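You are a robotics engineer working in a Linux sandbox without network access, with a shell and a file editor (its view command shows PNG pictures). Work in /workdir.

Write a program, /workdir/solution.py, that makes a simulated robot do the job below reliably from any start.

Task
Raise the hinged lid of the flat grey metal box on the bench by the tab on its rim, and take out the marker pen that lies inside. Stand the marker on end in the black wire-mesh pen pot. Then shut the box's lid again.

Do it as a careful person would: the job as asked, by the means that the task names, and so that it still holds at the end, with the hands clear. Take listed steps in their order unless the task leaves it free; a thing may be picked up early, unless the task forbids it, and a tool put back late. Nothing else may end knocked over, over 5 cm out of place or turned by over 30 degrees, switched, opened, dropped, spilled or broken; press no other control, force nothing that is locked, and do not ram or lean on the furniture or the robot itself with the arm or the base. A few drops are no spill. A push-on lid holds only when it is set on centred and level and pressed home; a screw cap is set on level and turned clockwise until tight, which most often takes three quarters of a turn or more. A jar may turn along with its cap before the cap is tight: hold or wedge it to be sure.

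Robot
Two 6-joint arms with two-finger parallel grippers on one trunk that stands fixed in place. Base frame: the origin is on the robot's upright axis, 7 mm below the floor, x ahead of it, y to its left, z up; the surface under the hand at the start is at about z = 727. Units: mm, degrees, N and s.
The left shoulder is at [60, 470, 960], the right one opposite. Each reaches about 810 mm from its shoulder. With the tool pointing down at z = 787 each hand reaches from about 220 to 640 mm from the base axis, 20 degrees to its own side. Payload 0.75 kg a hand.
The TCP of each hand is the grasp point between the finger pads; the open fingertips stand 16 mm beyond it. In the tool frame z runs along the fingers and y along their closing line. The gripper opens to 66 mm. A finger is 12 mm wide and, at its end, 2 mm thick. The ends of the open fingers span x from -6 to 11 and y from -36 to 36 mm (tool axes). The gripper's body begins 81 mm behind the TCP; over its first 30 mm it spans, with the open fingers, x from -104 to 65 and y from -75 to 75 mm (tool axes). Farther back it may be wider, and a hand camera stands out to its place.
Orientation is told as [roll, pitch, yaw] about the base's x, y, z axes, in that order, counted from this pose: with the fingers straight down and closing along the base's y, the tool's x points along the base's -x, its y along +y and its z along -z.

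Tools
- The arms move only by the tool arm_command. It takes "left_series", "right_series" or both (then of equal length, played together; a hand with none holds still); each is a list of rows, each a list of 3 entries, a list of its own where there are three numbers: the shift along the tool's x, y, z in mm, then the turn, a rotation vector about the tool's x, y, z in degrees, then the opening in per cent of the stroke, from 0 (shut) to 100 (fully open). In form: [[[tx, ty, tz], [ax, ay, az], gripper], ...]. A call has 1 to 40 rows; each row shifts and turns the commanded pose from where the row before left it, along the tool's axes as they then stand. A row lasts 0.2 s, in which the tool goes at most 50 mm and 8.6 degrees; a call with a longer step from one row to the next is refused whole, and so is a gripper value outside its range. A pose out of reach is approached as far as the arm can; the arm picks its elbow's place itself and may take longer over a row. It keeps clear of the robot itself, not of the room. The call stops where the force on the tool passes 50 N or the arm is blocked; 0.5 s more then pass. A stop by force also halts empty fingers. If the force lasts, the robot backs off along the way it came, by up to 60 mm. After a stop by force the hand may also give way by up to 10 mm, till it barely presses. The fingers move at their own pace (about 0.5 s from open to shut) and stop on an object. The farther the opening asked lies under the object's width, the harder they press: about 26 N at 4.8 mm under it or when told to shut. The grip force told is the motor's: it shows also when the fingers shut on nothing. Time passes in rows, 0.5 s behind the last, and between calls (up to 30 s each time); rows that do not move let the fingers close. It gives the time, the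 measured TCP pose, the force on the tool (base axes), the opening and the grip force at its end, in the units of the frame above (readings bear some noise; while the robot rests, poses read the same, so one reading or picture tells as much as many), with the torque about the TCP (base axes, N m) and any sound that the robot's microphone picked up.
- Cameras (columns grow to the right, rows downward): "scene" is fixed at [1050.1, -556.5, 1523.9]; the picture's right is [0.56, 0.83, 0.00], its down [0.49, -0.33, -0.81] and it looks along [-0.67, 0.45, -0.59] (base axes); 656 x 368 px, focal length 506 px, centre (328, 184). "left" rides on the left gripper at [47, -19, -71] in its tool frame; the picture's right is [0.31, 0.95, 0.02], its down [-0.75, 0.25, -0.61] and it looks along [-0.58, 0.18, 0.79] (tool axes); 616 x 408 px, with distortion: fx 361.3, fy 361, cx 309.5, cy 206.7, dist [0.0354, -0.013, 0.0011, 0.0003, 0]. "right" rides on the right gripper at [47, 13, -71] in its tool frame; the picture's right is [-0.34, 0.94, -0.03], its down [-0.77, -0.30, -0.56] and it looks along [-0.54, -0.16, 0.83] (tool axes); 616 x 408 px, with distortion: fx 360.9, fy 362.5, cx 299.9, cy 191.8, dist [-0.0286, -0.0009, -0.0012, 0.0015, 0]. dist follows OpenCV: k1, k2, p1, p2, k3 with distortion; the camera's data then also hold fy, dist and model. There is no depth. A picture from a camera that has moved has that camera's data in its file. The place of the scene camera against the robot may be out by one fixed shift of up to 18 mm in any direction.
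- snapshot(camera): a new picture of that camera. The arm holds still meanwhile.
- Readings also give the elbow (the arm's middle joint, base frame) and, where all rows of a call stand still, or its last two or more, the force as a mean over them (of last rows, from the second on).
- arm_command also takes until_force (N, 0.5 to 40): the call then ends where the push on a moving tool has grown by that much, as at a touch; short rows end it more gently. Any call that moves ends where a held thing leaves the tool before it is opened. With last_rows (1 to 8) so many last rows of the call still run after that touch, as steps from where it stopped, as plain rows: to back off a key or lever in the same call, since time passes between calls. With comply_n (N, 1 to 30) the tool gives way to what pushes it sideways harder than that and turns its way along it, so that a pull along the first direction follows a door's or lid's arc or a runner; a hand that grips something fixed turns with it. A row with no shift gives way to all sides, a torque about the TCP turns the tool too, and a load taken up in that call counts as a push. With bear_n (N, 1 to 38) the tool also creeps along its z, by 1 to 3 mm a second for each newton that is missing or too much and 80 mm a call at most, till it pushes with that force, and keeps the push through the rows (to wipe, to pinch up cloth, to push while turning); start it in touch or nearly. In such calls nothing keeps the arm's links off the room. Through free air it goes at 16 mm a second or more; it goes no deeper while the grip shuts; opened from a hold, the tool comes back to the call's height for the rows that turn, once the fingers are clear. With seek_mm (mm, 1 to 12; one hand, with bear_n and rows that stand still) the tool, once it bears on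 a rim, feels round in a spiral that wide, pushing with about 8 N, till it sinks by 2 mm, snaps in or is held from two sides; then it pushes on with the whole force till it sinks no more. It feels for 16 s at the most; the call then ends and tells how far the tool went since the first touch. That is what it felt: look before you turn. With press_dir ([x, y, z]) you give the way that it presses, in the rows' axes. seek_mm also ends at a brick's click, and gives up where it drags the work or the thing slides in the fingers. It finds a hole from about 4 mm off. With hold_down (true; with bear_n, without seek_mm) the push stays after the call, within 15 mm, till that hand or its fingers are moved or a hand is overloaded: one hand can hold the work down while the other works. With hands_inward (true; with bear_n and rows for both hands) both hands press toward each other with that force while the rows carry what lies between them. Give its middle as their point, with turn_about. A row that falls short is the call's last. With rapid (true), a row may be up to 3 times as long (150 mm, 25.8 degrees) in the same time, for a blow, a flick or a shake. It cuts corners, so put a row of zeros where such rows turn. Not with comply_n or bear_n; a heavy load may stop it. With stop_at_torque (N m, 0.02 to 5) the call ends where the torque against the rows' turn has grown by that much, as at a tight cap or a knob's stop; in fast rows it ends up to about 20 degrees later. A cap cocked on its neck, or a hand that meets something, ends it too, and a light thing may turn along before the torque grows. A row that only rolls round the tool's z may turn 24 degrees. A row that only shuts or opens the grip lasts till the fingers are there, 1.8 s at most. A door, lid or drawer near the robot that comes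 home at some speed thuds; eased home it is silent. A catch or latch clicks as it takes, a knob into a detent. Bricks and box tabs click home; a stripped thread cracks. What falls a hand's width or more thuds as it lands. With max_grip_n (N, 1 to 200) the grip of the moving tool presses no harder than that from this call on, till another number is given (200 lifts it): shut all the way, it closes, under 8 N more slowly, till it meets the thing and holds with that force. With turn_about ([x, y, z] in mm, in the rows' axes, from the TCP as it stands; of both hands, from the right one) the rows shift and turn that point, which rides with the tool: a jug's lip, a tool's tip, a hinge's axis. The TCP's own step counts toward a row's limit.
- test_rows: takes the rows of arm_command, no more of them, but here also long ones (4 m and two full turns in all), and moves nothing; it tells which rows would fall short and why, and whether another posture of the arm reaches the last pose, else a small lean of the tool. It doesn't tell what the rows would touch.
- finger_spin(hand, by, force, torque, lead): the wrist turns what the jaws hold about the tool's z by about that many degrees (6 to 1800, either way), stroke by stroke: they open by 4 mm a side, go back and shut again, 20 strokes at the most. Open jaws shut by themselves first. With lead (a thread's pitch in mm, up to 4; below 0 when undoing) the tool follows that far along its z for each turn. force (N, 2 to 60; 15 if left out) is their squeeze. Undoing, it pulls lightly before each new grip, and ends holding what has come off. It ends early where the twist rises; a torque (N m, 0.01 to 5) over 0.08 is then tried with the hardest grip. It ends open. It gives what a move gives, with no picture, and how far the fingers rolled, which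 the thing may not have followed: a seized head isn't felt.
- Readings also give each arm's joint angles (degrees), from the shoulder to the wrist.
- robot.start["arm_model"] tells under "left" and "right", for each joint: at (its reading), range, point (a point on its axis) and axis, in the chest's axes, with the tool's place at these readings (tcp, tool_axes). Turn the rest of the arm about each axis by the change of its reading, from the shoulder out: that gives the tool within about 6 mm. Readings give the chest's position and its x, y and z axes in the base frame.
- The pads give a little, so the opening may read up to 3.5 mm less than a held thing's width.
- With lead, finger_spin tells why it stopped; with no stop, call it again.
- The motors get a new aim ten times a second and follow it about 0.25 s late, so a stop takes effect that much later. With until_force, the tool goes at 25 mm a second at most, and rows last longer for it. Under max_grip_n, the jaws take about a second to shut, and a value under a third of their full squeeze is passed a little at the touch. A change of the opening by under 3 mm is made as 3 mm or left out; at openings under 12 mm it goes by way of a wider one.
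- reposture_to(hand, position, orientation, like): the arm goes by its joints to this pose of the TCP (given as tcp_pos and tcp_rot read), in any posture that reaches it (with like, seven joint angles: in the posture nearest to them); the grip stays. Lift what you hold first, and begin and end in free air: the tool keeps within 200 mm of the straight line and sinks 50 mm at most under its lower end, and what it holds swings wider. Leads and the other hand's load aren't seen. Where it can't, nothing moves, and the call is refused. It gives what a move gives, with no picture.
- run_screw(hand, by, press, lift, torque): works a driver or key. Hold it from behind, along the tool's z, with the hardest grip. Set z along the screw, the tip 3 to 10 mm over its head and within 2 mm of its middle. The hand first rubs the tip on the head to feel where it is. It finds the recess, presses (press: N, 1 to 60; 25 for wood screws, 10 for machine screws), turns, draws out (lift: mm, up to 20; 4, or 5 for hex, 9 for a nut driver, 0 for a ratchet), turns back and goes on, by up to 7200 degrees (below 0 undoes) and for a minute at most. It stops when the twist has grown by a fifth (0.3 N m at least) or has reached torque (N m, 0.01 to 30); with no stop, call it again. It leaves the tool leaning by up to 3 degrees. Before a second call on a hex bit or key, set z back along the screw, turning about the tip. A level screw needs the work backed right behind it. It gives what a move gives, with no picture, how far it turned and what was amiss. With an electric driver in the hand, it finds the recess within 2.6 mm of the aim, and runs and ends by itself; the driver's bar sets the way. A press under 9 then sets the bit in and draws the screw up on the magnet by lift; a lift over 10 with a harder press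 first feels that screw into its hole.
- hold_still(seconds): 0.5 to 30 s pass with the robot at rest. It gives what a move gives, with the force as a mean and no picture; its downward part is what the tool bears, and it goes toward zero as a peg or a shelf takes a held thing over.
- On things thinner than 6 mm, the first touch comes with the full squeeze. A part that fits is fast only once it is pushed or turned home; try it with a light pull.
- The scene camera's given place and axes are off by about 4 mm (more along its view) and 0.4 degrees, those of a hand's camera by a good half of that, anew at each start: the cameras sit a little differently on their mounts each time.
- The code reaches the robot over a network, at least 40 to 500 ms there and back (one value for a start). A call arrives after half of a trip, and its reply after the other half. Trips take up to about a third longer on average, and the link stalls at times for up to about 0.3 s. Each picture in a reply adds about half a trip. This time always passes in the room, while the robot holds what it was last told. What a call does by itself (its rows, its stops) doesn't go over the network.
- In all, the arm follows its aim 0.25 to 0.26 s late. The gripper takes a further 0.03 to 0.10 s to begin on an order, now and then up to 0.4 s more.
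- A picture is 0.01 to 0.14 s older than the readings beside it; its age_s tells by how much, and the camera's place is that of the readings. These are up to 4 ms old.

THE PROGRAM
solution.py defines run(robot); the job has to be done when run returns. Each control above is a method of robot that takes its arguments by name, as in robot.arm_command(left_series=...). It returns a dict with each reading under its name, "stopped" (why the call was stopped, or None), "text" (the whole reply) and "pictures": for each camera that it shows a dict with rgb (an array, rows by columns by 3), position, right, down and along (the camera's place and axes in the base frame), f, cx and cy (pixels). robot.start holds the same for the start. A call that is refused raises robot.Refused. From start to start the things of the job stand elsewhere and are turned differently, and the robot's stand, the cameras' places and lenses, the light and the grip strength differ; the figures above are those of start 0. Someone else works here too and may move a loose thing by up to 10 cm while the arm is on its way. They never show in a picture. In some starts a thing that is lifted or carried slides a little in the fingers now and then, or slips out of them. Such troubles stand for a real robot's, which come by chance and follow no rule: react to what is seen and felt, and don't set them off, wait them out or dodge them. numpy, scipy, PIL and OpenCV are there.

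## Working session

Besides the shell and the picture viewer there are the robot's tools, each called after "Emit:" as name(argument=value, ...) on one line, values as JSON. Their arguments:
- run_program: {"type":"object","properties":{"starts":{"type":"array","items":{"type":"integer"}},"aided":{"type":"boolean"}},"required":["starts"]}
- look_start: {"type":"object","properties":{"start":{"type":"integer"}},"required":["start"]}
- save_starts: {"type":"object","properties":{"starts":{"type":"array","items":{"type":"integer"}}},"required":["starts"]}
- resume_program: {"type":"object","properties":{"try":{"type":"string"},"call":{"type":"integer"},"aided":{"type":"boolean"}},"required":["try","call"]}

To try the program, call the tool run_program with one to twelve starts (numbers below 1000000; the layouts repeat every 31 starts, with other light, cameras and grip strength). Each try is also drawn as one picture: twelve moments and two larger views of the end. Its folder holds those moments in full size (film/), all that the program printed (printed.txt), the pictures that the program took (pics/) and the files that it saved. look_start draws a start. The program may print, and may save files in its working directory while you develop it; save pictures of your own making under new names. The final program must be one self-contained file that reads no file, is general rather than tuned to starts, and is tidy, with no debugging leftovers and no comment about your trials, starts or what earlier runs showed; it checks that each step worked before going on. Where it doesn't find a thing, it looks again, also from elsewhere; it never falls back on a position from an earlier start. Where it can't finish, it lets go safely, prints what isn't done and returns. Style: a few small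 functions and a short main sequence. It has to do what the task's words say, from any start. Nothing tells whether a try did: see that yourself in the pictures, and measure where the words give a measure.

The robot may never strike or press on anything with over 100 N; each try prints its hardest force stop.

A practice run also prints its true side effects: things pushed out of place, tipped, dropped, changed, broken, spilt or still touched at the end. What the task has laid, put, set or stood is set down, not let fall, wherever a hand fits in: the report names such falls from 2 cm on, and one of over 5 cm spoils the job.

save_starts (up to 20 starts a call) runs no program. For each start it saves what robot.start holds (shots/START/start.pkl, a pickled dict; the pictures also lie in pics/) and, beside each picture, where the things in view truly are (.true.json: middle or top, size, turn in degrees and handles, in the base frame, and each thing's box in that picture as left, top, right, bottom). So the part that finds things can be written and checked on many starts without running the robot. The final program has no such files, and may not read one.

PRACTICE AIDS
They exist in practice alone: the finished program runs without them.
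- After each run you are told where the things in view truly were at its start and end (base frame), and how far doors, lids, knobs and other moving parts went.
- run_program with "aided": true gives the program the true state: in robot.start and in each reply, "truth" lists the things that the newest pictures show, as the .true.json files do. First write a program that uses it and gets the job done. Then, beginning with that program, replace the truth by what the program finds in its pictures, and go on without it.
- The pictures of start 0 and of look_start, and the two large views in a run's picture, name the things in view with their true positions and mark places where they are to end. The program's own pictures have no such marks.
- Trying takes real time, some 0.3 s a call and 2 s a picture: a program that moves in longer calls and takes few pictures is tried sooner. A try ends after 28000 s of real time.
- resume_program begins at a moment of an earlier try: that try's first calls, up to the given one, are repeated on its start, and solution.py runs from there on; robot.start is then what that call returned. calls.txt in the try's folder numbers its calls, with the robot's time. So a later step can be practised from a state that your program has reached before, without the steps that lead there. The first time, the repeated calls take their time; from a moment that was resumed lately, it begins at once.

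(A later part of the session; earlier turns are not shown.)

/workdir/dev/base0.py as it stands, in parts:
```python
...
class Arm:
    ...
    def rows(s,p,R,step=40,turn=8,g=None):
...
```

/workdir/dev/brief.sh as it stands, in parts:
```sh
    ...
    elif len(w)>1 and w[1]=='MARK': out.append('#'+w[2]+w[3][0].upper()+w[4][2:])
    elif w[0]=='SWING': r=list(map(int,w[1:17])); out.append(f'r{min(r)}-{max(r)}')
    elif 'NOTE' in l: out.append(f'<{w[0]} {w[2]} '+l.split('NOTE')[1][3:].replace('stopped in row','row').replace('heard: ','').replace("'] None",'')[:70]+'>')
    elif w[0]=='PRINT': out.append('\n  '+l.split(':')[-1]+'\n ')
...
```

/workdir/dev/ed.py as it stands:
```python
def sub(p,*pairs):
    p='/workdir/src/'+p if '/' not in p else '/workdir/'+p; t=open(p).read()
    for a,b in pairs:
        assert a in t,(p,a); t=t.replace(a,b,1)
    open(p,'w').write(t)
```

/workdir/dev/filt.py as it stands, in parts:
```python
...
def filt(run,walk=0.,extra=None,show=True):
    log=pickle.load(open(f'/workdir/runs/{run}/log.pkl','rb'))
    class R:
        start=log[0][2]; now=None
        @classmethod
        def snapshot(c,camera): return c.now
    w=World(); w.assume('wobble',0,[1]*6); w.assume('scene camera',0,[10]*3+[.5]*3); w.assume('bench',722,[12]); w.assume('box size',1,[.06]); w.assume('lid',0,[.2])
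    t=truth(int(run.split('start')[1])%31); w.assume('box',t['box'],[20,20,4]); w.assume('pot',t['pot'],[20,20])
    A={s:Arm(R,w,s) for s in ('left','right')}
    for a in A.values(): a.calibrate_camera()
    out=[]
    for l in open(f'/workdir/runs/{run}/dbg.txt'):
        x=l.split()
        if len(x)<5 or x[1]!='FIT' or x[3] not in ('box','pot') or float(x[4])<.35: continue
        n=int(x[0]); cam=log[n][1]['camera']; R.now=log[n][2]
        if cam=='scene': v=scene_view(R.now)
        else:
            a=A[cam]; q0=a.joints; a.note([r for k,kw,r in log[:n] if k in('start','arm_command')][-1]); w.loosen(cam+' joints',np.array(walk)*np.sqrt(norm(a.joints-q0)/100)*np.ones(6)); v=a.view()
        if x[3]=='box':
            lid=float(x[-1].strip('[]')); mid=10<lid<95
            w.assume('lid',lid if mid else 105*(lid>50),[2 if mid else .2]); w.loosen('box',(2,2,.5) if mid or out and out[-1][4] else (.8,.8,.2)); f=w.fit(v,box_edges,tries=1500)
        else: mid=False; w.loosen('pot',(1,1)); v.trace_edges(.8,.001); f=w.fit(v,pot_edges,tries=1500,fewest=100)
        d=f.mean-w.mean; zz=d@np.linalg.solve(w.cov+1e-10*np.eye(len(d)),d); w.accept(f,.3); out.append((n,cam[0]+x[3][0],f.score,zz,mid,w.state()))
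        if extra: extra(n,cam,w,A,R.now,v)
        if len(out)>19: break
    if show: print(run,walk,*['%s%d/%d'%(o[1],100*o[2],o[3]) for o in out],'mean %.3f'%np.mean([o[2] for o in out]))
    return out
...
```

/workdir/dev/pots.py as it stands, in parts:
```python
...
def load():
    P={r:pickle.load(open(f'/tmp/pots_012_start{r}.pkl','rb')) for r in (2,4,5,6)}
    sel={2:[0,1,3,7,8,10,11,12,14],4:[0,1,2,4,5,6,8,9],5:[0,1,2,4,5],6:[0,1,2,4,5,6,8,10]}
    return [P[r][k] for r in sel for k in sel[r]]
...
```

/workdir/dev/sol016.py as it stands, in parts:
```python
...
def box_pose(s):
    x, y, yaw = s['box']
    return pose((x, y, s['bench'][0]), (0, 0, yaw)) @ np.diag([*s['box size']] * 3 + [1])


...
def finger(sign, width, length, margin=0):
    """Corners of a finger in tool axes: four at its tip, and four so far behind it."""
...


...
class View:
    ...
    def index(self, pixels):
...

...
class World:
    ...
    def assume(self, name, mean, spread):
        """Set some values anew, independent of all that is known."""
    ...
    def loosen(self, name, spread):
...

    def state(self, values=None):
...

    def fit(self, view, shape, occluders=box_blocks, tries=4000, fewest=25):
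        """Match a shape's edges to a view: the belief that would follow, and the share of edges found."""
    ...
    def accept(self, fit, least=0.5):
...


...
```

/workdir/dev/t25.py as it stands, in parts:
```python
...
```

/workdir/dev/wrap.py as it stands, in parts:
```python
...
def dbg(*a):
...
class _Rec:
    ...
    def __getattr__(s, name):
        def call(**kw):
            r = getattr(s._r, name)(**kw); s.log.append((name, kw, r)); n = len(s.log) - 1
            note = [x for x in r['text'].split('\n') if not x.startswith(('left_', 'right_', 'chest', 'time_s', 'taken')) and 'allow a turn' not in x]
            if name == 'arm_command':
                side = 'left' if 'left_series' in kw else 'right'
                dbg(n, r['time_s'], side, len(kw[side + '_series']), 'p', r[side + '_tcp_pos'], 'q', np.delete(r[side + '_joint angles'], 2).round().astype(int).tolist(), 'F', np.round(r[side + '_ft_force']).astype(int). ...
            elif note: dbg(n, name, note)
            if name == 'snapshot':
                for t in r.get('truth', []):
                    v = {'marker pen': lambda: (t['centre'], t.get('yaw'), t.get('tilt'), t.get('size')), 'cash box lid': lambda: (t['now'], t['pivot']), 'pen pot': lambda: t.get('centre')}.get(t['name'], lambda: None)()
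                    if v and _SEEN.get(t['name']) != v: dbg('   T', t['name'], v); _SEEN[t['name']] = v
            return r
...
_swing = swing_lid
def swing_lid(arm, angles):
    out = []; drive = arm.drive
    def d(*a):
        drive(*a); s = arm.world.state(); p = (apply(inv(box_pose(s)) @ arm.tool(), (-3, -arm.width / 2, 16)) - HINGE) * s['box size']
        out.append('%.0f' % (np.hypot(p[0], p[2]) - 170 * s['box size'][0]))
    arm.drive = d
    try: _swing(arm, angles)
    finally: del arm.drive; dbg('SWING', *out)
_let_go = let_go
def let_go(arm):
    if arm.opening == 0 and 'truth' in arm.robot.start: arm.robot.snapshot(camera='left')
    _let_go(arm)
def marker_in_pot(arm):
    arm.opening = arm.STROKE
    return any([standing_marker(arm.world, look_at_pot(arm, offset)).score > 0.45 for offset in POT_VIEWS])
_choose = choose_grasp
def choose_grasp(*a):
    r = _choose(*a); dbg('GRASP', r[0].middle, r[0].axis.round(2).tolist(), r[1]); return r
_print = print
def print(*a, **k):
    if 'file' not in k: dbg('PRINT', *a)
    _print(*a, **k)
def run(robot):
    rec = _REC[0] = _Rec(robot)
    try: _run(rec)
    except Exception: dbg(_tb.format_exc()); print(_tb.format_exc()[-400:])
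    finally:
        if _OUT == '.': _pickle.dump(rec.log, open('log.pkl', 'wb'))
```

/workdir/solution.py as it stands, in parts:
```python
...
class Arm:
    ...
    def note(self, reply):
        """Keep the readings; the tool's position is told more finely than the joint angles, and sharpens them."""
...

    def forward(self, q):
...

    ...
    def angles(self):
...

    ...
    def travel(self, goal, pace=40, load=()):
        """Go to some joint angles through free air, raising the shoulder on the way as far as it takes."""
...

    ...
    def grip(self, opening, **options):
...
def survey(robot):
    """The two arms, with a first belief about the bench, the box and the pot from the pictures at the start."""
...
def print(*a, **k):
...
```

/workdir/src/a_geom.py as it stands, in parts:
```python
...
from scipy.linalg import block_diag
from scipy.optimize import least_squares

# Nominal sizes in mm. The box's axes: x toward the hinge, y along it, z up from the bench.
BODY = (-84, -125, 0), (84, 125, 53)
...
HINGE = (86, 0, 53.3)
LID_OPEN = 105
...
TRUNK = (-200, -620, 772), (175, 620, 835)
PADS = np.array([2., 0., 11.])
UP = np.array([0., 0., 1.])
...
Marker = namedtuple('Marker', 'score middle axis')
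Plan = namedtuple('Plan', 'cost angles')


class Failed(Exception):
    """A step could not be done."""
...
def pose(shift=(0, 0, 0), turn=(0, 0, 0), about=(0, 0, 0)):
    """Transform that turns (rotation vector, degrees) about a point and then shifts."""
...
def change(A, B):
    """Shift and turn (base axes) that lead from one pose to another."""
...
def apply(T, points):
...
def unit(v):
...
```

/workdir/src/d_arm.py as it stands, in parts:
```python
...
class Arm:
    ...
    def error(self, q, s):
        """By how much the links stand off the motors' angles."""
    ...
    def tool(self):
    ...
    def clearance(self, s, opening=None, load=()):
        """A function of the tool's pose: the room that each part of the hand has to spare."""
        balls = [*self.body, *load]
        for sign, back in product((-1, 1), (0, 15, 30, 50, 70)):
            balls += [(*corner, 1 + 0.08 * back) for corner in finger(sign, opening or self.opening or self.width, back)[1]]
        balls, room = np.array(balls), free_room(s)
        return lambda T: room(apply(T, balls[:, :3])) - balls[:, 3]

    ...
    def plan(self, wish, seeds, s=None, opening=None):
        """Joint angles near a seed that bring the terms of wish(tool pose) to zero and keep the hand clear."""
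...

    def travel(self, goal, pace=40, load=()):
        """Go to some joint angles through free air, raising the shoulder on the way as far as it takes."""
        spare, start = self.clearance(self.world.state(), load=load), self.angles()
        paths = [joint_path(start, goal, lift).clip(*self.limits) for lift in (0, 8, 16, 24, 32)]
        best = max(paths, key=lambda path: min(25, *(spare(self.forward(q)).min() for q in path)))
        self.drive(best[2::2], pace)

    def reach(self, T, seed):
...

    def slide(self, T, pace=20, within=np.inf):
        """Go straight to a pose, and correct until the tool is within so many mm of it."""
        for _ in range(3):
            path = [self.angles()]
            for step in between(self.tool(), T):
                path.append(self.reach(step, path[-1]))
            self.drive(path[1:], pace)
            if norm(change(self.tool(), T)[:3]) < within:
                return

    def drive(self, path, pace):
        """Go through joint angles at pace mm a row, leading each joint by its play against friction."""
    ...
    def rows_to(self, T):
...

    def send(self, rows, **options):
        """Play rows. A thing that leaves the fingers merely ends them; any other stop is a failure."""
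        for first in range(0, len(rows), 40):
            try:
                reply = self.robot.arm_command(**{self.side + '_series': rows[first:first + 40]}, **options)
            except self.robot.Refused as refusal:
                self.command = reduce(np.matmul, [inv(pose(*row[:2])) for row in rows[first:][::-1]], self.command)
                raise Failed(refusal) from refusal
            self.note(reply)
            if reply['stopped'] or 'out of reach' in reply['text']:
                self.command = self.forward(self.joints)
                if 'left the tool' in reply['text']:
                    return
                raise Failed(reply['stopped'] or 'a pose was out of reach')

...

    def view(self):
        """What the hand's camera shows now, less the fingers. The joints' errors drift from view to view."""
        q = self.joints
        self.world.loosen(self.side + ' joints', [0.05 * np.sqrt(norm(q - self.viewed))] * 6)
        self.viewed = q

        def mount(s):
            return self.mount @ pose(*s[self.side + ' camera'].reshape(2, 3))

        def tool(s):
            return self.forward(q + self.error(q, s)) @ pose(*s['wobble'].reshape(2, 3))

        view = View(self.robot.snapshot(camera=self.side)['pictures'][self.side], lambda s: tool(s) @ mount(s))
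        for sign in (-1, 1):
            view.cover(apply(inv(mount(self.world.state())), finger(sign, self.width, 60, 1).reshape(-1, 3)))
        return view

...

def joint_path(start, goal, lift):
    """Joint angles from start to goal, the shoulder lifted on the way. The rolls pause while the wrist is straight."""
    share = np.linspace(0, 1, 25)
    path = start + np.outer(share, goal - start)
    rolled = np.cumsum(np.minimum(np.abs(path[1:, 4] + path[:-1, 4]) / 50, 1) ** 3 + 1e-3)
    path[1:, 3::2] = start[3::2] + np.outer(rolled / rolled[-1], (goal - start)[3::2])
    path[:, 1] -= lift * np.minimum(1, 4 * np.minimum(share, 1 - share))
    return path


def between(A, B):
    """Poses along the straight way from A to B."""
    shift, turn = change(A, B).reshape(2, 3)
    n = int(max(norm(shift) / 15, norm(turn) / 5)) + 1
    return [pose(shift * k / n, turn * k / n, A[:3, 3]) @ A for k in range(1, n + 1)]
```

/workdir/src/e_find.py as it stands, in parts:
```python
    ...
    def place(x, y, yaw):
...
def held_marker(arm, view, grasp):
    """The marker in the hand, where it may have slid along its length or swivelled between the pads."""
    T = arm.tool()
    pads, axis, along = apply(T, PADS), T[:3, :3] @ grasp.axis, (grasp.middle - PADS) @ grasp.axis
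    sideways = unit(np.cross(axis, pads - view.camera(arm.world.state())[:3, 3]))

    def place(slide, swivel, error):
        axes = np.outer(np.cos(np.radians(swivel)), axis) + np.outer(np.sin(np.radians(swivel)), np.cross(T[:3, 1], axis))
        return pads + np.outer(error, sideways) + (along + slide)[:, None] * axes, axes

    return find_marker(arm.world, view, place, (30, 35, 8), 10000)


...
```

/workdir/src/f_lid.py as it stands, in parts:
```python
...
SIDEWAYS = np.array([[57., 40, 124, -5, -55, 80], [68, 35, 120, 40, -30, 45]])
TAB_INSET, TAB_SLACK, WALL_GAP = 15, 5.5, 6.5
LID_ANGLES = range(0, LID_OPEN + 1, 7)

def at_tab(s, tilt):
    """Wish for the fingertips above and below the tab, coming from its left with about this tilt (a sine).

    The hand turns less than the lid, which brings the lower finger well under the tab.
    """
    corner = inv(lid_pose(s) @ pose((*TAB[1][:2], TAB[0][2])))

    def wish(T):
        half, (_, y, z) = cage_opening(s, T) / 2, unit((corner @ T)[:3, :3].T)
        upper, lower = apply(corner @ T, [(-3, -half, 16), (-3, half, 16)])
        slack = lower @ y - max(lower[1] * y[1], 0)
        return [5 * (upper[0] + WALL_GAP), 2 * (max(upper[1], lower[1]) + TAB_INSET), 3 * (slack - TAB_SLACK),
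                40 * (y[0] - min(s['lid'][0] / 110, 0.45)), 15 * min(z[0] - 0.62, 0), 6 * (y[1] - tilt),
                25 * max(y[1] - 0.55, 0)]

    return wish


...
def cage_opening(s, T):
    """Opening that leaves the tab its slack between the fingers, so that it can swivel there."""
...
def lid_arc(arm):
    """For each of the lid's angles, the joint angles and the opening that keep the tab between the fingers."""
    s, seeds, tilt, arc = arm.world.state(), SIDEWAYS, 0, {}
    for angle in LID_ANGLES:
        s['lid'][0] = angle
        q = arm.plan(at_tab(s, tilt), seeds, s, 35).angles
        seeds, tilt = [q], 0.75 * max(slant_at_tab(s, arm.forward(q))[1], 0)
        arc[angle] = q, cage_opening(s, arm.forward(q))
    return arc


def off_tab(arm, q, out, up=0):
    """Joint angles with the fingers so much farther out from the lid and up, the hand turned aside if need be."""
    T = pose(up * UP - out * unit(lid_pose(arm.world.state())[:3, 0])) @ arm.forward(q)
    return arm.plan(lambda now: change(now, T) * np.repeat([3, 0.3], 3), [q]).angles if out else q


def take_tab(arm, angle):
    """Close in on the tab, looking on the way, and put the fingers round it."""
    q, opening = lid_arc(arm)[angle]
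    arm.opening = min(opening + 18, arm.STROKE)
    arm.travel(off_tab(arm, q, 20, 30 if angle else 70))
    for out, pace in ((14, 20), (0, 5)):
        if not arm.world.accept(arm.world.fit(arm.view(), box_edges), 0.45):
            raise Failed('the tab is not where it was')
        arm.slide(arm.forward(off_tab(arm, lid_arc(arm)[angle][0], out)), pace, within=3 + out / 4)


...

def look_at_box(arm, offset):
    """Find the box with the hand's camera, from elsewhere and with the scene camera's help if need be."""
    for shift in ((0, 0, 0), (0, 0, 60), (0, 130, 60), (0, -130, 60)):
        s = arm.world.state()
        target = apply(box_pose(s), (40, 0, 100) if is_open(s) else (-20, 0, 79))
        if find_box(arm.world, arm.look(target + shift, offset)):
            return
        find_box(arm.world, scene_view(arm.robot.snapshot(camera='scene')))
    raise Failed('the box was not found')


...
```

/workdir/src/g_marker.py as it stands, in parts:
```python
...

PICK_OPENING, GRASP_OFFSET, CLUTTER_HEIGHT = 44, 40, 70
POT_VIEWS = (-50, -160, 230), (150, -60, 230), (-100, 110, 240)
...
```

```bash
cd /workdir && cat > dev/calls.sh <<'EOF'
sed 's/, /,/g; s/\.0\b//g; s/hand out of reach,approached as far as the arm can//' /workdir/runs/$1/dbg.txt | cut -c1-230 | grep -v lambda | awk -v a=$2 -v b=$3 '($1+0>=a && $1+0<=b)'
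EOF
sh dev/calls.sh 016_start17 41 60; echo; sh dev/calls.sh 016_start2 86 96; echo;  sh dev/calls.sh 016_start22 88 92; grep -h -E "GRASP|SWING" runs/016_start{2,22,14,17}/dbg.txt
```

```text
41 FIT 15 box 0.91 ok [716] [355,25.3,1.8] [0.963] [105]
41 MARK 16 lying 0.54 [357,20.6,729] [0.02,-1,-0]
42 113.1 right 8 p [364.2,-24.6,747.6] q [51,45,85,21,35,123] F [0,1,6] w 43.9 0.2
43 114.9 right 5 p [362.7,-26.1,733] q [51,47,86,22,33,122] F [-2,-3,10] w 44.3 0.3
44 116.4 right 3 p [361.8,-25.4,732.8] q [51,47,86,22,33,122] F [0,-1,8] w 19.8 28.3
45 119.3 right 10 p [368.2,-23.4,856.3] q [51,34,83,16,48,130] F [0,1,-9] w 19.8 27.7
46 128.3 right 40 p [303.4,-271.5,965.7] q [76,-4,145,96,-70,-37] F [6,12,-8] w 19.4 27.9
47 129.5 right 2 p [299.3,-284.9,962.6] q [76,-4,146,98,-72,-41] F [6,11,-8] w 19.4 28
48 135.3 left 25 p [200.6,-97.2,999.4] q [69,28,68,25,58,19] F [-3,9,1] w 65.9 0.1
49 FIT 17 pot 0.64 ok (0.64/39 0.66/42) [302.8,-278]
49 MARK 18 held 0.54 [304.7,-276.8,909.7] [0.13,-0.04,0.99]
50 138.4 right 2 p [300.1,-286.2,959.4] q [77,-2,147,97,-74,-38] F [3,1,6] w 19.4 28.6
51 141.1 right 9 p [301.4,-279,852.2] q [77,25,147,87,-73,-10] F [-3,-6,9] w 19.4 28.3
52 142.3 right 2 p [301.2,-282.1,851.9] q [77,26,147,87,-73,-9] F [2,5,5] w 19.4 27.6
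53 144.1 right 5 p [301.7,-279.5,840.4] q [77,29,146,86,-74,-6] F [-3,-8,16] w 19.4 27.8
55 146.9 right 3 p [301.8,-279.4,840.4] q [77,29,146,86,-74,-6] F [-1,-2,-1] w 32.4 0.1
56 148.7 right 7 p [278.8,-274.9,853.2] q [83,26,147,93,-75,-8] F [3,8,-13] w 32.4 0 NOTE ["right : row 5 (row 5: the arm would meet the robot's body; short by 3 mm and 0 degrees)"] None
57 154.5 left 25 p [353.4,386.4,1147.3] q [14,-20,96,3,86,12] F [11,-4,7] w 65.9 0
58 155.8 right 3 p [278.7,-274.9,853.2] q [83,26,147,93,-75,-8] F [3,7,-15] w 32.4 0
59 156.9 right 7 p [278.7,-274.9,853.2] q [83,26,147,93,-75,-8] F [2,6,-14] w 32.4 0.1 NOTE ["right : row 1 (row 1: the arm would meet the robot's body; short by 11 mm and 1 degrees)"] None
60 165.1 right 37 p [349.1,-399.6,1150.7] q [13,-21,95,1,88,12] F [3,1,-8] w 65.9 0.1

86 210.2 left 4 p [322.1,56.4,860.5] q [70,30,127,39,-56,74] F [3,-4,5] w 24.1 0.6
87 211.6 left 4 p [313.6,54.1,841.4] q [71,33,127,37,-57,71] F [-2,6,8] w 24.1 0.7
88 213 left 4 p [307.3,48.5,822.5] q [71,35,127,35,-55,67] F [-5,10,6] w 27.4 1
89 214.4 left 4 p [304.4,45.2,801.8] q [70,36,125,33,-50,61] F [-6,10,6] w 31.4 0.8
90 216.9 left 9 p [306.1,40.7,794.8] q [66,37,125,22,-48,64] F [-9,11,18] w 31.9 0.1
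91 218.8 left 3 p [306.5,38.4,799.3] q [67,36,125,22,-48,64] F [0,0,2] w 42 0.1 NOTE ["left : row 1 (row 1: the arm can't take that pose from this posture; short by 0 mm and 3 degrees)"] None
92 220 left 3 p [306.5,38.4,799.4] q [67,36,125,22,-48,64] F [0,0,3] w 42 0
93 222 left 7 p [285,71.7,796.6] q [68,35,133,22,-54,66] F [3,-8,-12] w 43.4 0 NOTE ['heard: thud'] None
94 224.3 left 8 p [284,82,872.8] q [68,18,138,26,-43,60] F [4,-8,-12] w 43.4 0
95 227 left 25 p [365,113.6,931.8] q [49,5,126,-22,-3,90] F [2,1,-8] w 66.1 0.1 NOTE ["left : row 9 (row 9: the arm can't take that pose from this posture; short by 13 mm and 2 degrees)"] None
96 230.2 right 13 p [352.3,-399.7,1150.4] q [14,-19,94,-1,90,11] F [-9,-4,-10] w 65.8 0.1

88 206.7 left 3 p [289.7,160.8,815.2] q [62,25,149,20,-56,76] F [-6,7,6] w 30.4 0.3
89 208.2 left 5 p [287,158.4,793.4] q [53,25,147,-3,-46,82] F [-5,5,-10] w 35.6 0.6
90 210.2 left 7 p [287,157.1,778] q [52,30,146,-5,-53,80] F [-5,4,11] w 35.6 0.1 NOTE ['heard: thud'] None
91 212.2 left 3 p [287.1,157.1,778.1] q [52,30,146,-5,-53,80] F [2,-1,1] w 45.5 0
92 214 left 6 p [273.4,150.4,784] q [49,24,144,-24,-38,100] F [-5,4,-12] w 45.5 0
SWING 5 6 8 7 8 8 9 9 9 9 10 8 5 8 6
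GRASP [39.6  0.  24.7] [-0.94, -0.0, -0.34] [ 48.9  54.6  66.7  20.7  47.2 116.8]
SWING 6 8 7 7 9 6 6 7 6 6 7 6 7 7 6
SWING 7 7 9 9 8 9 9 7 8 6 10 6 7 7 6
GRASP [32.6  0.  36.7] [-0.77, -0.0, -0.64] [52.3 63.  57.1 46.5 39.3 99.4]
SWING 7 8 8 8 7 7 6 6 6 6 8 7 6 6 5
SWING 7 7 9 10 10 11 7 8 8 8 7 7 8 8 6
GRASP [-35.6   0.   24.7] [0.94, -0.0, -0.34] [ 52.1  50.4  76.4  18.4  38.  -49.6]
SWING 10 10 8 8 6 8 8 7 6 6 7 7 6 5 4
SWING 3 7 9 8 8 9 9 9 9 10 10 11 11 11 7
GRASP [39.6  0.  24.7] [-0.94, -0.0, -0.34] [ 52.2  46.6  84.3  21.9  35.3 124.2]
SWING 5 9 8 7 8 7 6 6 6 6 8 6 5 4 7
```

```bash
cd /workdir && python3 - <<'EOF'
import pickle
for run,n in (('012_start6',90),('016_start2',91)):
    r=pickle.load(open(f'runs/{run}/log.pkl','rb'))[n][2]; print([l for l in r['text'].split('\n') if not l.startswith(('left_','right_','chest'))])
EOF
cat > dev/exp4.py <<'EOF'

from scipy.spatial.transform import Rotation
def run(robot):
    np.set_printoptions(suppress=True, precision=1, linewidth=200)
    left, right = survey(robot)
    def jump(arm, q):
        T = arm.forward(q)
        try:
            r = robot.reposture_to(hand=arm.side, position=T[:3, 3].tolist(), orientation=Rotation.from_matrix(T[:3, :3] * [-1, 1, -1]).as_euler('xyz', degrees=True).tolist(), like=np.insert(q, 2, 0).tolist())
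        except robot.Refused as e: print('REF', e); return
        arm.note(r); arm.command = T
        print(r['time_s'], q, (q - arm.joints), r['stopped'], [l for l in r['text'].split('\n') if not l.startswith(('left_', 'right_', 'chest', 'time'))])
        arm.grip(66); print('   still', q - arm.joints)
    for q in ([15, -20, 95, 0, 90, 15], [15, 0, 120, 30, 15, 15], [17, 2, 122, 60, -15, -20], [17, 5, 125, 80, -60, -100], [15, -20, 95, 0, 90, 15]):
        jump(right, np.array(q, float))
    for q in ([25, -5, 105, 10, 70, 35], [15, -20, 95, 0, 90, 15]):
        right.travel(np.array(q, float)); print(q - right.angles())
EOF
cat src/[a-z]_*.py dev/exp4.py > solution.py
```

```text
['time_s: 253.4', "right joints allow a turn about the tool's z of: [250.0, -100.0]", 'stopped in row 7 (right hand): the held thing left the tool; the commanded pose is now the measured one']
['time_s: 218.8', "left hand out of reach, approached as far as the arm can: row 1 (row 1: the arm can't take that pose from this posture; short by 0.0 mm and 3.0 degrees)", "left joints allow a turn about the tool's z of: [150.0, -110.0]"]
```

Emit:
run_program(starts=[30], aided=true)

```text
start 30: the program ran to its end; ended at 34 s after 15 calls; force stops 0; side effects: none; picture: runs/017_start30/film.png
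truly, at the start (base frame, mm): cash box lid middle [428.0, 30.0, 809.0], turned to -0.0 degrees (shut 0.0, open 105.0); pen pot top [422.0, -258.0, 733.0], turned 156.0 degrees; cash box middle [432.0, 29.0, 758.0], turned -110.0 degrees; pen pot middle [422.0, -258.0, 778.0], turned 156.0 degrees; orange clasp middle [417.0, -410.0, 772.0], turned to -0.0 degrees (shut 0.0, open 80.0); orange carrying handle middle [477.0, -437.0, 799.0], turned to -0.0 degrees (shut 0.0, open 95.0); craft case lid middle [467.0, -433.0, 788.0], turned to -0.0 degrees (shut 0.0, open 112.0)
truly, at the end (base frame, mm): cash box lid middle [428.0, 30.0, 809.0], turned to -0.0 degrees (shut 0.0, open 105.0); orange carrying handle middle [477.0, -437.0, 799.0], turned to -0.0 degrees (shut 0.0, open 95.0); craft case lid middle [467.0, -433.0, 788.0], turned to -0.0 degrees (shut 0.0, open 112.0); orange clasp middle [417.0, -410.0, 772.0], turned to -0.0 degrees (shut 0.0, open 80.0); pen pot middle [422.0, -258.0, 778.0], turned 156.0 degrees; craft case middle [465.0, -432.0, 755.0], turned -114.0 degrees
truly, parts that move: cash box lid turns from 0 (shut) to 105 (open) degrees: -0 at the start, -0 to -0 on the way, -0 at the end; orange clasp turns from 0 (shut) to 80 (open) degrees: -0 at the start, -0 to -0 on the way, -0 at the end; orange carrying handle turns from 0 (shut) to 95 (open) degrees: -0 at the start, -0 to -0 on the way, -0 at the end; craft case lid turns from 0 (shut) to 112 (open) degrees: -0 at the start, -0 to -0 on the way, -0 at the end
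12.2 [ 15. -20.  95.   0.  90.  15.] [ 0.2  0.2 -0.5 -0.1  0.1  0.2] None []
   still [ 0.   0.1 -0.5  0.   0.1  0.1]
15.7 [ 15.   0. 120.  30.  15.  15.] [-0.1 -0.1  0.2  0.7 -0.7 -0.6] None []
   still [-0.1 -0.1  0.2  0.5 -0.6 -0.6]
18.2 [ 17.   2. 122.  60. -15. -20.] [ 0.1 -0.1  0.   0.5 -0.2 -0.5] None []
   still [ 0.  -0.1  0.   0.4  0.  -0.5]
21.3 [  17.    5.  125.   80.  -60. -100.] [ 0.1 -0.1  0.  -0.  -0.4 -0.5] None []
   still [ 0.1 -0.1 -0.  -0.1 -0.3 -0.2]
26.2 [ 15. -20.  95.   0.  90.  15.] [ 0.  -1.4 -0.8 -0.1  0.3  0.2] None []
   still [ 0.1 -1.4 -0.8 -0.1  0.2  0.2]
[-0.  -0.8 -0.3  0.  -0.  -0. ]
[ 0.1 -0.7  0.   0.  -0.4  0.1]
```

```bash
cd /workdir/dev && python3 - <<'EOF'
from ed import sub
t=open('/workdir/src/d_arm.py').read()
a=t.index('def joint_path'); b=t.index('def between'); t=t[:a]+t[b:]
a=t.index('    def travel'); b=t.index('    def slide')
t=t[:a]+'''    def reach(self, T, seed, stiffness=3):
        """Joint angles for a pose. With little stiffness the hand turns aside where it would not be clear."""
        return self.plan(lambda now: change(now, T) * np.repeat([3, stiffness], 3), [seed]).angles

    def travel(self, goal, pace=40, load=()):
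        """Go to some joint angles through free air, raising the shoulder on the way as far as it takes."""
        spare, start = self.clearance(self.world.state(), load=load), self.angles()
        share = np.linspace(0, 1, 25)[:, None]
        arch = np.minimum(1, 4 * np.minimum(share, 1 - share))
        paths = [(start + share * (goal - start) + arch * [0, -lift, 0, 0, 0, 0]).clip(*self.limits)
                 for lift in (0, 8, 16, 24, 32)]
        path = max(paths, key=lambda path: min(30, *(spare(self.forward(q)).min() for q in path[1:-1])))
        for here, there in zip(path[::6], path[6::6]):
            wrist_straightens = here[4] * there[4] < 100
            if wrist_straightens:
                self.reposture(there)
            else:
                self.drive([there], pace)

    def reposture(self, goal):
        q = goal - self.error(goal, self.world.state())
        self.command = self.forward(q)
        orientation = Rotation.from_matrix(self.command[:3, :3] * (-1, 1, -1)).as_euler('xyz', degrees=True)
        self.call(self.robot.reposture_to, hand=self.side, position=self.command[:3, 3].tolist(),
                  orientation=orientation.tolist(), like=np.insert(q, 2, 0).tolist())

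'''+t[b:]
a=t.index('    def send'); b=t.index('    def view')
t=t[:a]+'''    def send(self, rows):
        for first in range(0, len(rows), 40):
            if not self.call(self.robot.arm_command, **{self.side + '_series': rows[first:first + 40]}):
                return

    def call(self, control, **arguments):
        """Tells whether a move ran to its end. Any stop but that for a thing leaving the fingers is a failure."""
        aim, self.command = self.command, self.forward(self.joints)
        try:
            reply = control(**arguments)
        except self.robot.Refused as refusal:
            raise Failed(refusal) from refusal
        self.note(reply)
        trouble = reply['stopped'] or 'out of reach' in reply['text'] and 'a pose was out of reach'
        self.command = self.forward(self.joints) if trouble else aim
        if trouble and 'left the tool' not in reply['text']:
            raise Failed(trouble)
        return not trouble

    def grip(self, opening):
        self.opening = min(opening, self.STROKE)
        self.send(self.rows_to(self.command) * 3)

'''+t[b:]
open('/workdir/src/d_arm.py','w').write(t)
sub('d_arm.py',("""            balls += [(*corner, 1 + 0.08 * back) for corner in finger(sign, opening or self.opening or self.width, back)[1]]
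""","""            corners = finger(sign, opening or self.opening or self.width, back)[1]
            balls += [(*corner, 1 + 0.1 * back) for corner in corners]
"""))
t=open('/workdir/src/f_lid.py').read()
a=t.index('def swing_lid'); b=t.index('def look_at_box')
t=t[:a]+'''def swing_lid(arm, angles):
    """Lead the lid by its tab through the angles, with a look at it on the way, and ease it home."""
    world, arc = arm.world, lid_arc(arm)
    for before, angle in zip(angles, angles[1:-1]):
        arm.opening = max(arc[before].opening, arc[angle].opening)
        arm.drive([arc[angle].angles], 10)
        if angle in (21, 70) and abs(angle - angles[0]) > LID_OPEN / 2:
            world.assume('lid', angle - 2, [2])
            world.loosen('box', (2, 2, 0.5))
            world.accept(world.fit(arm.view(), box_edges), 0.45)
            arc = lid_arc(arm)
    ease_home(arm, arc[angles[-2]], arc[angles[-1]], angles[-1])


def ease_home(arm, ajar, home, angle):
    """Make the last step slowly; if a fingertip lands on the box's rim, come again a little farther out."""
    arm.world.assume('lid', angle, [0.2])
    arm.world.loosen('box', (2, 2, 0.5))
    arm.opening = max(ajar.opening, home.opening)
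    for out in (0, 4, 8):
        if out:
            arm.drive([ajar.angles + off_tab(arm, home.angles, out) - home.angles], 5)
        goal = off_tab(arm, home.angles, out)
        arm.drive([goal], 1.5)
        if change(arm.forward(goal), arm.tool())[2] < 7 or angle:
            return


def leave_tab(arm, angle):
    arm.grip(arm.opening + 10)
    q = arm.angles()
    arm.slide(arm.forward(off_tab(arm, q, 25 if angle else 16)), 8)
    arm.slide(arm.forward(off_tab(arm, q, 25, 25 if angle else 70)))
    arm.opening = arm.STROKE


'''+t[b:]
open('/workdir/src/f_lid.py','w').write(t)
sub('f_lid.py',("15, 5.5, 6.5\n","15, 5.5, 5.5\n"),("[(-3, -half, 16), (-3, half, 16)]","[(-6, -half, 16), (-6, half, 16)]"),
("min(s['lid'][0] / 110, 0.45)","lag"),("    corner = inv(","    lag = np.interp(s['lid'][0], (7, 49), (0, 0.45))\n    corner = inv("),
("upper[0] + WALL_GAP","upper[0] + WALL_GAP - 3 * lag"),
("arc[angle] = q, cage_opening(s, arm.forward(q))","arc[angle] = Hold(q, cage_opening(s, arm.forward(q)))"),
("arm.plan(lambda now: change(now, T) * np.repeat([3, 0.3], 3), [q]).angles if out else q","arm.reach(T, q, 0.3) if out else q"),
("lid_arc(arm)[angle][0]","lid_arc(arm)[angle].angles"))
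sub('a_geom.py',("Plan = namedtuple('Plan', 'cost angles')\n","Plan = namedtuple('Plan', 'cost angles')\nHold = namedtuple('Hold', 'angles opening')\n"),("import least_squares\n","import least_squares\nfrom scipy.spatial.transform import Rotation\n"),("[2., 0., 11.]","[2., 0., 12.]"))
sub('g_marker.py',("44, 40, 70","38, 40, 70"),("""def let_go(arm):
    \"\"\"Open the fingers and back out of where the hand is.\"\"\"
    arm.grip(max(arm.opening, 32))
    arm.slide(arm.tool() @ pose((0, 0, -35)), 8)
    arm.slide(pose(90 * UP) @ arm.tool())
""","""def let_go(arm):
    \"\"\"Open the fingers and back out of where the hand is.\"\"\"
    arm.grip(max(arm.opening, 32))
    T, q = arm.tool(), arm.angles()
    back = arm.forward(arm.plan(lambda now: 0.2 * change(now, T @ pose((0, 0, -35))), [q]).angles)
    arm.slide(back, 8)
    arm.slide(pose(90 * UP) @ back, 15)
"""))
sub('e_find.py',("""    def place(slide, swivel, error):
        axes = np.outer(np.cos(np.radians(swivel)), axis) + np.outer(np.sin(np.radians(swivel)), np.cross(T[:3, 1], axis))
""","""    def place(slide, swivel, lean, error):
        axes = unit(axis + np.tan(np.radians([swivel, lean])).T @ [np.cross(T[:3, 1], axis), T[:3, 1]])
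"""),("(30, 35, 8), 10000","(30, 35, 7, 12), 20000"))
t=open('/workdir/dev/wrap.py').read()
a=t.index('def swing_lid'); b=t.index('_let_go = ')
t=t[:a]+'''def swing_lid(arm, angles):
    out = []; drive = arm.drive; last = [None]
    def gap():
        s = arm.world.state(); p = (apply(inv(box_pose(s)) @ arm.tool(), (-6, -arm.width / 2, 16)) - HINGE) * s['box size']
        return np.hypot(p[0], p[2]) - 170.8 * s['box size'][0]
    def d(*a):
        if last[0] is not None and abs(gap() - last[0]) > 1e-6: dbg('CORR %+.1f' % (gap() - last[0]))
        drive(*a); last[0] = gap(); out.append('%.0f' % gap())
    arm.drive = d
    try: _swing(arm, angles)
    finally: del arm.drive; dbg('SWING', *out)
'''+t[b:]
a=t.index('def marker_in_pot'); b=t.index('_choose = '); t=t[:a]+t[b:]
t=t.replace("""            if name == 'arm_command':
                side = 'left' if 'left_series' in kw else 'right'""","""            if name in ('arm_command', 'reposture_to'):
                side = kw.get('hand', 'left' if 'left_series' in kw else 'right')""").replace("len(kw[side + '_series'])","len(kw.get(side + '_series', []))")
open('/workdir/dev/wrap.py','w').write(t)
sub('dev/brief.sh',("    elif 'NOTE' in l","    elif w[0]=='CORR': out.append('c'+w[1])\n    elif 'NOTE' in l"),("w[1:17]","w[1:]"),("{max(r)}')","{max(r)}'+'*'*(len(r)-15))"),(".replace('heard: ','')",".replace('heard: ','').replace(' hand out of reach,approached as far as the arm can','')"))
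sub('dev/filt.py',("('start','arm_command')","('start','arm_command','reposture_to')"))
EOF
python3 t25.py | head -4; cd ..; sh dev/build.sh
```

```text
17 0 [357  27   1] [0.96] y [-0.09  0.28 -0.96] z [ 0.21 -0.93 -0.29] op 23 guard [45 57 49 42 36 11  5] fing 2 body 15 -11
17 7 [357  27   1] [0.96] y [-0.04  0.21 -0.98] z [ 0.22 -0.95 -0.22] op 21 guard [38 51 63 39 40 18 11] fing 2 body 15 -6
17 14 [357  27   1] [0.96] y [ 0.05  0.46 -0.89] z [ 0.51 -0.78 -0.37] op 29 guard [17 29 73 30 30 54 20] fing 8 body 15 -1
22 0 [368 146  10] [0.94] y [-0.05  0.59 -0.8 ] z [ 0.26 -0.77 -0.59] op 36 guard [28 41 61 40 30 44  8] fing 5 body 15 -10
```

Emit:
run_program(starts=[7,8,9,10,11,12], aided=true)

```text
start 7: the program ran to its end; ended at 399 s after 250 calls; force stops 0; side effects: none; picture: runs/018_start7/film.png
truly, at the start (base frame, mm): cash box lid middle [420.0, 18.0, 801.0], turned to -0.0 degrees (shut 0.0, open 105.0); pen pot top [333.0, -219.0, 731.0], turned -107.0 degrees; pen pot middle [333.0, -219.0, 776.0], turned -107.0 degrees; cash box middle [424.0, 18.0, 753.0], turned -91.0 degrees; orange carrying handle middle [402.0, -403.0, 797.0], turned to -0.0 degrees (shut 0.0, open 95.0); orange clasp middle [347.0, -367.0, 770.0], turned to -0.0 degrees (shut 0.0, open 80.0); craft case lid middle [393.0, -398.0, 786.0], turned to -0.0 degrees (shut 0.0, open 112.0); craft case middle [391.0, -396.0, 753.0], turned -124.0 degrees; card trimming middle [529.0, -311.0, 729.0], turned 61.0 degrees; beige film offcut middle [516.0, -334.0, 727.0], its own corners [[508.0, -320.0, 727.0], [509.0, -349.0, 727.0], [523.0, -349.0, 727.0], [522.0, -319.0, 727.0]], 100% lying open; card trimming middle [549.0, -301.0, 729.0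], turned 25.0 degrees; pink film offcut middle [516.0, -366.0, 727.0], its own corners [[510.0, -358.0, 727.0], [511.0, -375.0, 727.0], [522.0, -374.0, 727.0], [521.0, -358.0, 727.0]], 100% lying open; card trimming middle [541.0, -337.0, 729.0], turned -25.0 degrees; card trimming middle [556.0, -325.0, 729.0], turned -57.0 degrees; green film offcut middle [556.0, -332.0, 728.0], its own corners [[540.0, -312.0, 728.0], [545.0, -354.0, 727.0], [571.0, -353.0, 729.0], [567.0, -309.0, 727.0]], 100% lying open; cream film offcut middle [519.0, -388.0, 732.0], its own corners [[532.0, -390.0, 729.0], [513.0, -377.0, 732.0], [512.0, -382.0, 739.0], [530.0, -394.0, 737.0]], 86% lying open
truly, at the end (base frame, mm): cash box lid middle [426.0, 17.0, 801.0], turned to -0.0 degrees (shut 0.0, open 105.0); marker pen middle [327.0, -210.0, 795.0], turned 118.0 degrees; orange carrying handle middle [402.0, -403.0, 797.0], turned to -0.0 degrees (shut 0.0, open 95.0); craft case lid middle [393.0, -398.0, 786.0], turned to -0.0 degrees (shut 0.0, open 112.0); orange clasp middle [347.0, -367.0, 770.0], turned to -0.0 degrees (shut 0.0, open 80.0); craft case middle [391.0, -396.0, 753.0], turned -124.0 degrees; pen pot middle [331.0, -220.0, 776.0], turned -107.0 degrees; cream film offcut middle [519.0, -388.0, 732.0], its own corners [[532.0, -390.0, 729.0], [513.0, -377.0, 732.0], [512.0, -382.0, 739.0], [530.0, -394.0, 737.0]], 86% lying open; pink film offcut middle [516.0, -366.0, 727.0], its own corners [[510.0, -358.0, 727.0], [511.0, -375.0, 727.0], [522.0, -374.0, 727.0], [521.0, -358.0, 727.0]], 100% lying open
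truly, parts that move: cash box lid turns from 0 (shut) to 105 (open) degrees: -0 at the start, -0 to 105 on the way, -0 at the end; orange carrying handle turns from 0 (shut) to 95 (open) degrees: -0 at the start, -0 to -0 on the way, -0 at the end; orange clasp turns from 0 (shut) to 80 (open) degrees: -0 at the start, -0 to -0 on the way, -0 at the end; craft case lid turns from 0 (shut) to 112 (open) degrees: -0 at the start, -0 to -0 on the way, -0 at the end
trying to stand the marker in the pot: it found no way there; nothing moved
trying to stand the marker in the pot: it found no way there; nothing moved

start 8: the program ran to its end; ended at 280 s after 175 calls; force stops 0; side effects: none; picture: runs/018_start8/film.png
truly, at the start (base frame, mm): cash box lid middle [426.0, 60.0, 790.0], turned to -0.0 degrees (shut 0.0, open 105.0); pen pot top [326.0, -153.0, 720.0], turned -138.0 degrees; cash box middle [430.0, 59.0, 742.0], turned -107.0 degrees; pen pot middle [326.0, -153.0, 765.0], turned -138.0 degrees; craft case lid middle [471.0, -364.0, 775.0], turned to -0.0 degrees (shut 0.0, open 112.0)
truly, at the end (base frame, mm): cash box lid middle [554.0, 20.0, 850.0], turned to 105.0 degrees (shut 0.0, open 105.0); marker pen middle [418.0, 48.0, 728.0], turned -108.0 degrees; pen pot top [326.0, -153.0, 720.0], turned -138.0 degrees; orange carrying handle middle [480.0, -359.0, 786.0], turned to -0.0 degrees (shut 0.0, open 95.0); craft case lid middle [471.0, -364.0, 775.0], turned to -0.0 degrees (shut 0.0, open 112.0); orange clasp middle [421.0, -389.0, 759.0], turned to -0.0 degrees (shut 0.0, open 80.0)
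truly, parts that move: cash box lid turns from 0 (shut) to 105 (open) degrees: -0 at the start, -0 to 105 on the way, 105 at the end; craft case lid turns from 0 (shut) to 112 (open) degrees: -0 at the start, -0 to -0 on the way, -0 at the end; orange clasp turns from 0 (shut) to 80 (open) degrees: -0 at the start, -0 to -0 on the way, -0 at the end; orange carrying handle turns from 0 (shut) to 95 (open) degrees: -0 at the start, -0 to -0 on the way, -0 at the end
trying to stand the marker in the pot: the marker is not in the fingers
trying to stand the marker in the pot: the marker is not in the fingers
trying to stand the marker in the pot: the marker or the pot has moved
trying to stand the marker in the pot: the marker or the pot has moved
not done: stand the marker in the pot

start 9: the program ran to its end; ended at 276 s after 152 calls; force stops 0; side effects: none; picture: runs/018_start9/film.png
truly, at the start (base frame, mm): cash box lid middle [436.0, 94.0, 798.0], turned to -0.0 degrees (shut 0.0, open 105.0); pen pot top [264.0, -112.0, 726.0], turned 123.0 degrees; pen pot middle [264.0, -112.0, 771.0], turned 123.0 degrees; cash box middle [440.0, 95.0, 749.0], turned -81.0 degrees; orange carrying handle middle [521.0, -357.0, 792.0], turned to -0.0 degrees (shut 0.0, open 95.0); craft case lid middle [512.0, -363.0, 781.0], turned to -0.0 degrees (shut 0.0, open 112.0); orange clasp middle [466.0, -394.0, 765.0], turned to -0.0 degrees (shut 0.0, open 80.0); card trimming middle [612.0, -233.0, 724.0], turned 71.0 degrees; craft case middle [511.0, -364.0, 748.0], turned -56.0 degrees; beige film offcut middle [603.0, -259.0, 722.0], its own corners [[593.0, -246.0, 722.0], [599.0, -275.0, 722.0], [612.0, -272.0, 722.0], [606.0, -243.0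, 722.0]], 100% lying open; card trimming middle [630.0, -221.0, 725.0], turned 35.0 degrees; piece of cardboard middle [707.0, 263.0, 723.0], turned -90.0 degrees
truly, at the end (base frame, mm): cash box lid middle [438.0, 92.0, 798.0], turned to -0.0 degrees (shut 0.0, open 105.0); marker pen middle [272.0, -124.0, 794.0], turned -3.0 degrees; pen pot top [264.0, -112.0, 726.0], turned 123.0 degrees; orange carrying handle middle [521.0, -357.0, 792.0], turned to -0.0 degrees (shut 0.0, open 95.0); orange clasp middle [466.0, -394.0, 765.0], turned to -0.0 degrees (shut 0.0, open 80.0); craft case lid middle [512.0, -363.0, 781.0], turned to -0.0 degrees (shut 0.0, open 112.0); craft case middle [511.0, -364.0, 748.0], turned -56.0 degrees
truly, parts that move: cash box lid turns from 0 (shut) to 105 (open) degrees: -0 at the start, -0 to 105 on the way, -0 at the end; orange carrying handle turns from 0 (shut) to 95 (open) degrees: -0 at the start, -0 to -0 on the way, -0 at the end; craft case lid turns from 0 (shut) to 112 (open) degrees: -0 at the start, -0 to -0 on the way, -0 at the end; orange clasp turns from 0 (shut) to 80 (open) degrees: -0 at the start, -0 to -0 on the way, -0 at the end

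start 10: the program ran to its end; ended at 187 s after 117 calls; force stops 0; side effects: none; picture: runs/018_start10/film.png
truly, at the start (base frame, mm): cash box lid middle [382.0, 25.0, 804.0], turned to -0.0 degrees (shut 0.0, open 105.0); pen pot top [252.0, -333.0, 731.0], turned 60.0 degrees; cash box middle [386.0, 25.0, 755.0], turned -86.0 degrees; orange carrying handle middle [401.0, -424.0, 797.0], turned to -0.0 degrees (shut 0.0, open 95.0); craft case lid middle [396.0, -433.0, 786.0], turned to -0.0 degrees (shut 0.0, open 112.0); pen pot middle [252.0, -333.0, 776.0], turned 60.0 degrees; card trimming middle [529.0, -317.0, 729.0], turned 67.0 degrees; beige film offcut middle [518.0, -342.0, 727.0], its own corners [[510.0, -329.0, 727.0], [514.0, -358.0, 727.0], [527.0, -356.0, 727.0], [523.0, -327.0, 727.0]], 100% lying open; card trimming middle [548.0, -306.0, 729.0], turned 31.0 degrees; craft case middle [395.0, -435.0, 753.0], turned -30.0 degrees; pink film offcut middle [522.0, -374.0, 727.0], its own corners [[516.0, -366.0, 727.0], [518.0, -383.0, 727.0], [529.0, -381.0, 727.0], [526.0, -365.0, 727.0]], 100% lying open; card trimming middle [544.0, -342.0, 729.0], turned -19.0 degrees; card trimming middle [557.0, -329.0, 729.0], turned -51.0 degrees; green film offcut middle [558.0, -336.0, 728.0], its own corners [[540.0, -318.0, 728.0], [550.0, -359.0, 727.0], [576.0, -355.0, 730.0], [567.0, -312.0, 727.0]], 100% lying open; orange clasp middle [368.0, -481.0, 770.0], turned to -0.0 degrees (shut 0.0, open 80.0); cream film offcut middle [527.0, -395.0, 732.0], its own corners [[541.0, -396.0, 730.0], [520.0, -385.0, 732.0], [520.0, -390.0, 739.0], [539.0, -400.0, 737.0]], 86% lying open
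truly, at the end (base frame, mm): cash box lid middle [382.0, 25.0, 804.0], turned to -0.0 degrees (shut 0.0, open 105.0); pen pot top [252.0, -333.0, 731.0], turned 60.0 degrees; orange carrying handle middle [401.0, -424.0, 797.0], turned to -0.0 degrees (shut 0.0, open 95.0); craft case lid middle [396.0, -433.0, 786.0], turned to -0.0 degrees (shut 0.0, open 112.0); orange clasp middle [368.0, -481.0, 770.0], turned to -0.0 degrees (shut 0.0, open 80.0); pen pot middle [252.0, -333.0, 776.0], turned 60.0 degrees; craft case middle [395.0, -435.0, 753.0], turned -30.0 degrees
truly, parts that move: cash box lid turns from 0 (shut) to 105 (open) degrees: -0 at the start, -0 to -0 on the way, -0 at the end; orange carrying handle turns from 0 (shut) to 95 (open) degrees: -0 at the start, -0 to -0 on the way, -0 at the end; craft case lid turns from 0 (shut) to 112 (open) degrees: -0 at the start, -0 to -0 on the way, -0 at the end; orange clasp turns from 0 (shut) to 80 (open) degrees: -0 at the start, -0 to -0 on the way, -0 at the end
trying to open the box: a pose was out of reach
trying to open the box: a pose was out of reach
trying to open the box: a pose was out of reach
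trying to open the box: a pose was out of reach
not done: open the box

start 11: the program ran to its end; ended at 461 s after 246 calls; force stops 0; side effects: none; picture: runs/018_start11/film.png
truly, at the start (base frame, mm): cash box lid middle [410.0, -12.0, 795.0], turned to -0.0 degrees (shut 0.0, open 105.0); pen pot top [386.0, -222.0, 721.0], turned -93.0 degrees; pen pot middle [386.0, -222.0, 766.0], turned -93.0 degrees; orange carrying handle middle [456.0, -402.0, 788.0], turned to -0.0 degrees (shut 0.0, open 95.0); craft case lid middle [445.0, -401.0, 776.0], turned to -0.0 degrees (shut 0.0, open 112.0); orange clasp middle [390.0, -397.0, 760.0], turned to -0.0 degrees (shut 0.0, open 80.0); cash box middle [414.0, -12.0, 745.0], turned -97.0 degrees; craft case middle [443.0, -401.0, 743.0], turned -94.0 degrees; card trimming middle [528.0, -349.0, 719.0], turned 62.0 degrees; card trimming middle [547.0, -339.0, 720.0], turned 27.0 degrees; card trimming middle [540.0, -375.0, 719.0], turned -24.0 degrees; card trimming middle [555.0, -363.0, 720.0], turned -55.0 degrees; green film offcut middle [555.0, -370.0, 718.0], its own corners [[539.0, -350.0, 718.0], [545.0, -392.0, 717.0], [571.0, -390.0, 720.0], [565.0, -346.0, 717.0]], 100% lying open; card trimming middle [544.0, -390.0, 720.0], turned -20.0 degrees; coral blossom sprig middle [684.0, -102.0, 756.0], turned -20.0 degrees; lobed leaf sprig middle [731.0, -119.0, 792.0], turned -22.0 degrees
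truly, at the end (base frame, mm): cash box lid middle [551.0, -30.0, 858.0], turned to 105.0 degrees (shut 0.0, open 105.0); marker pen middle [433.0, -12.0, 730.0], turned -99.0 degrees; pen pot top [386.0, -222.0, 721.0], turned -93.0 degrees; orange carrying handle middle [456.0, -402.0, 788.0], turned to -0.0 degrees (shut 0.0, open 95.0); craft case lid middle [445.0, -401.0, 776.0], turned to -0.0 degrees (shut 0.0, open 112.0); craft case middle [443.0, -401.0, 743.0], turned -94.0 degrees; pen pot middle [386.0, -222.0, 766.0], turned -93.0 degrees
truly, parts that move: cash box lid turns from 0 (shut) to 105 (open) degrees: -0 at the start, -0 to 105 on the way, 105 at the end; orange carrying handle turns from 0 (shut) to 95 (open) degrees: -0 at the start, -0 to -0 on the way, -0 at the end; craft case lid turns from 0 (shut) to 112 (open) degrees: -0 at the start, -0 to -0 on the way, -0 at the end; orange clasp turns from 0 (shut) to 80 (open) degrees: -0 at the start, -0 to -0 on the way, -0 at the end
trying to stand the marker in the pot: it found no way there; nothing moved
trying to stand the marker in the pot: it found no way there; nothing moved
trying to stand the marker in the pot: it found no way there; nothing moved
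trying to stand the marker in the pot: it found no way there; nothing moved
not done: stand the marker in the pot

start 12: the program ran to its end; ended at 362 s after 206 calls; force stops 0; side effects: none; picture: runs/018_start12/film.png
truly, at the start (base frame, mm): cash box lid middle [409.0, -26.0, 807.0], turned to -0.0 degrees (shut 0.0, open 105.0); pen pot top [318.0, -370.0, 732.0], turned 120.0 degrees; cash box middle [413.0, -25.0, 756.0], turned -81.0 degrees; pen pot middle [318.0, -370.0, 777.0], turned 120.0 degrees; orange clasp middle [371.0, -411.0, 771.0], turned to -0.0 degrees (shut 0.0, open 80.0); orange carrying handle middle [432.0, -436.0, 798.0], turned to -0.0 degrees (shut 0.0, open 95.0); craft case lid middle [422.0, -432.0, 787.0], turned to -0.0 degrees (shut 0.0, open 112.0); coral blossom sprig middle [683.0, -111.0, 766.0], turned -19.0 degrees
truly, at the end (base frame, mm): cash box lid middle [550.0, -2.0, 872.0], turned to 105.0 degrees (shut 0.0, open 105.0); pen pot top [318.0, -370.0, 732.0], turned 120.0 degrees; orange carrying handle middle [432.0, -436.0, 798.0], turned to -0.0 degrees (shut 0.0, open 95.0); craft case lid middle [422.0, -432.0, 787.0], turned to -0.0 degrees (shut 0.0, open 112.0); pen pot middle [318.0, -370.0, 777.0], turned 120.0 degrees; craft case middle [421.0, -431.0, 754.0], turned -112.0 degrees
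truly, parts that move: cash box lid turns from 0 (shut) to 105 (open) degrees: -0 at the start, -0 to 105 on the way, 105 at the end; orange clasp turns from 0 (shut) to 80 (open) degrees: -0 at the start, -0 to -0 on the way, -0 at the end; orange carrying handle turns from 0 (shut) to 95 (open) degrees: -0 at the start, -0 to -0 on the way, -0 at the end; craft case lid turns from 0 (shut) to 112 (open) degrees: -0 at the start, -0 to -0 on the way, -0 at the end
trying to stand the marker in the pot: it found no way there; nothing moved
trying to stand the marker in the pot: it found no way there; nothing moved
trying to stand the marker in the pot: the marker or the pot has moved
trying to stand the marker in the pot: the marker or the pot has moved
not done: stand the marker in the pot
```

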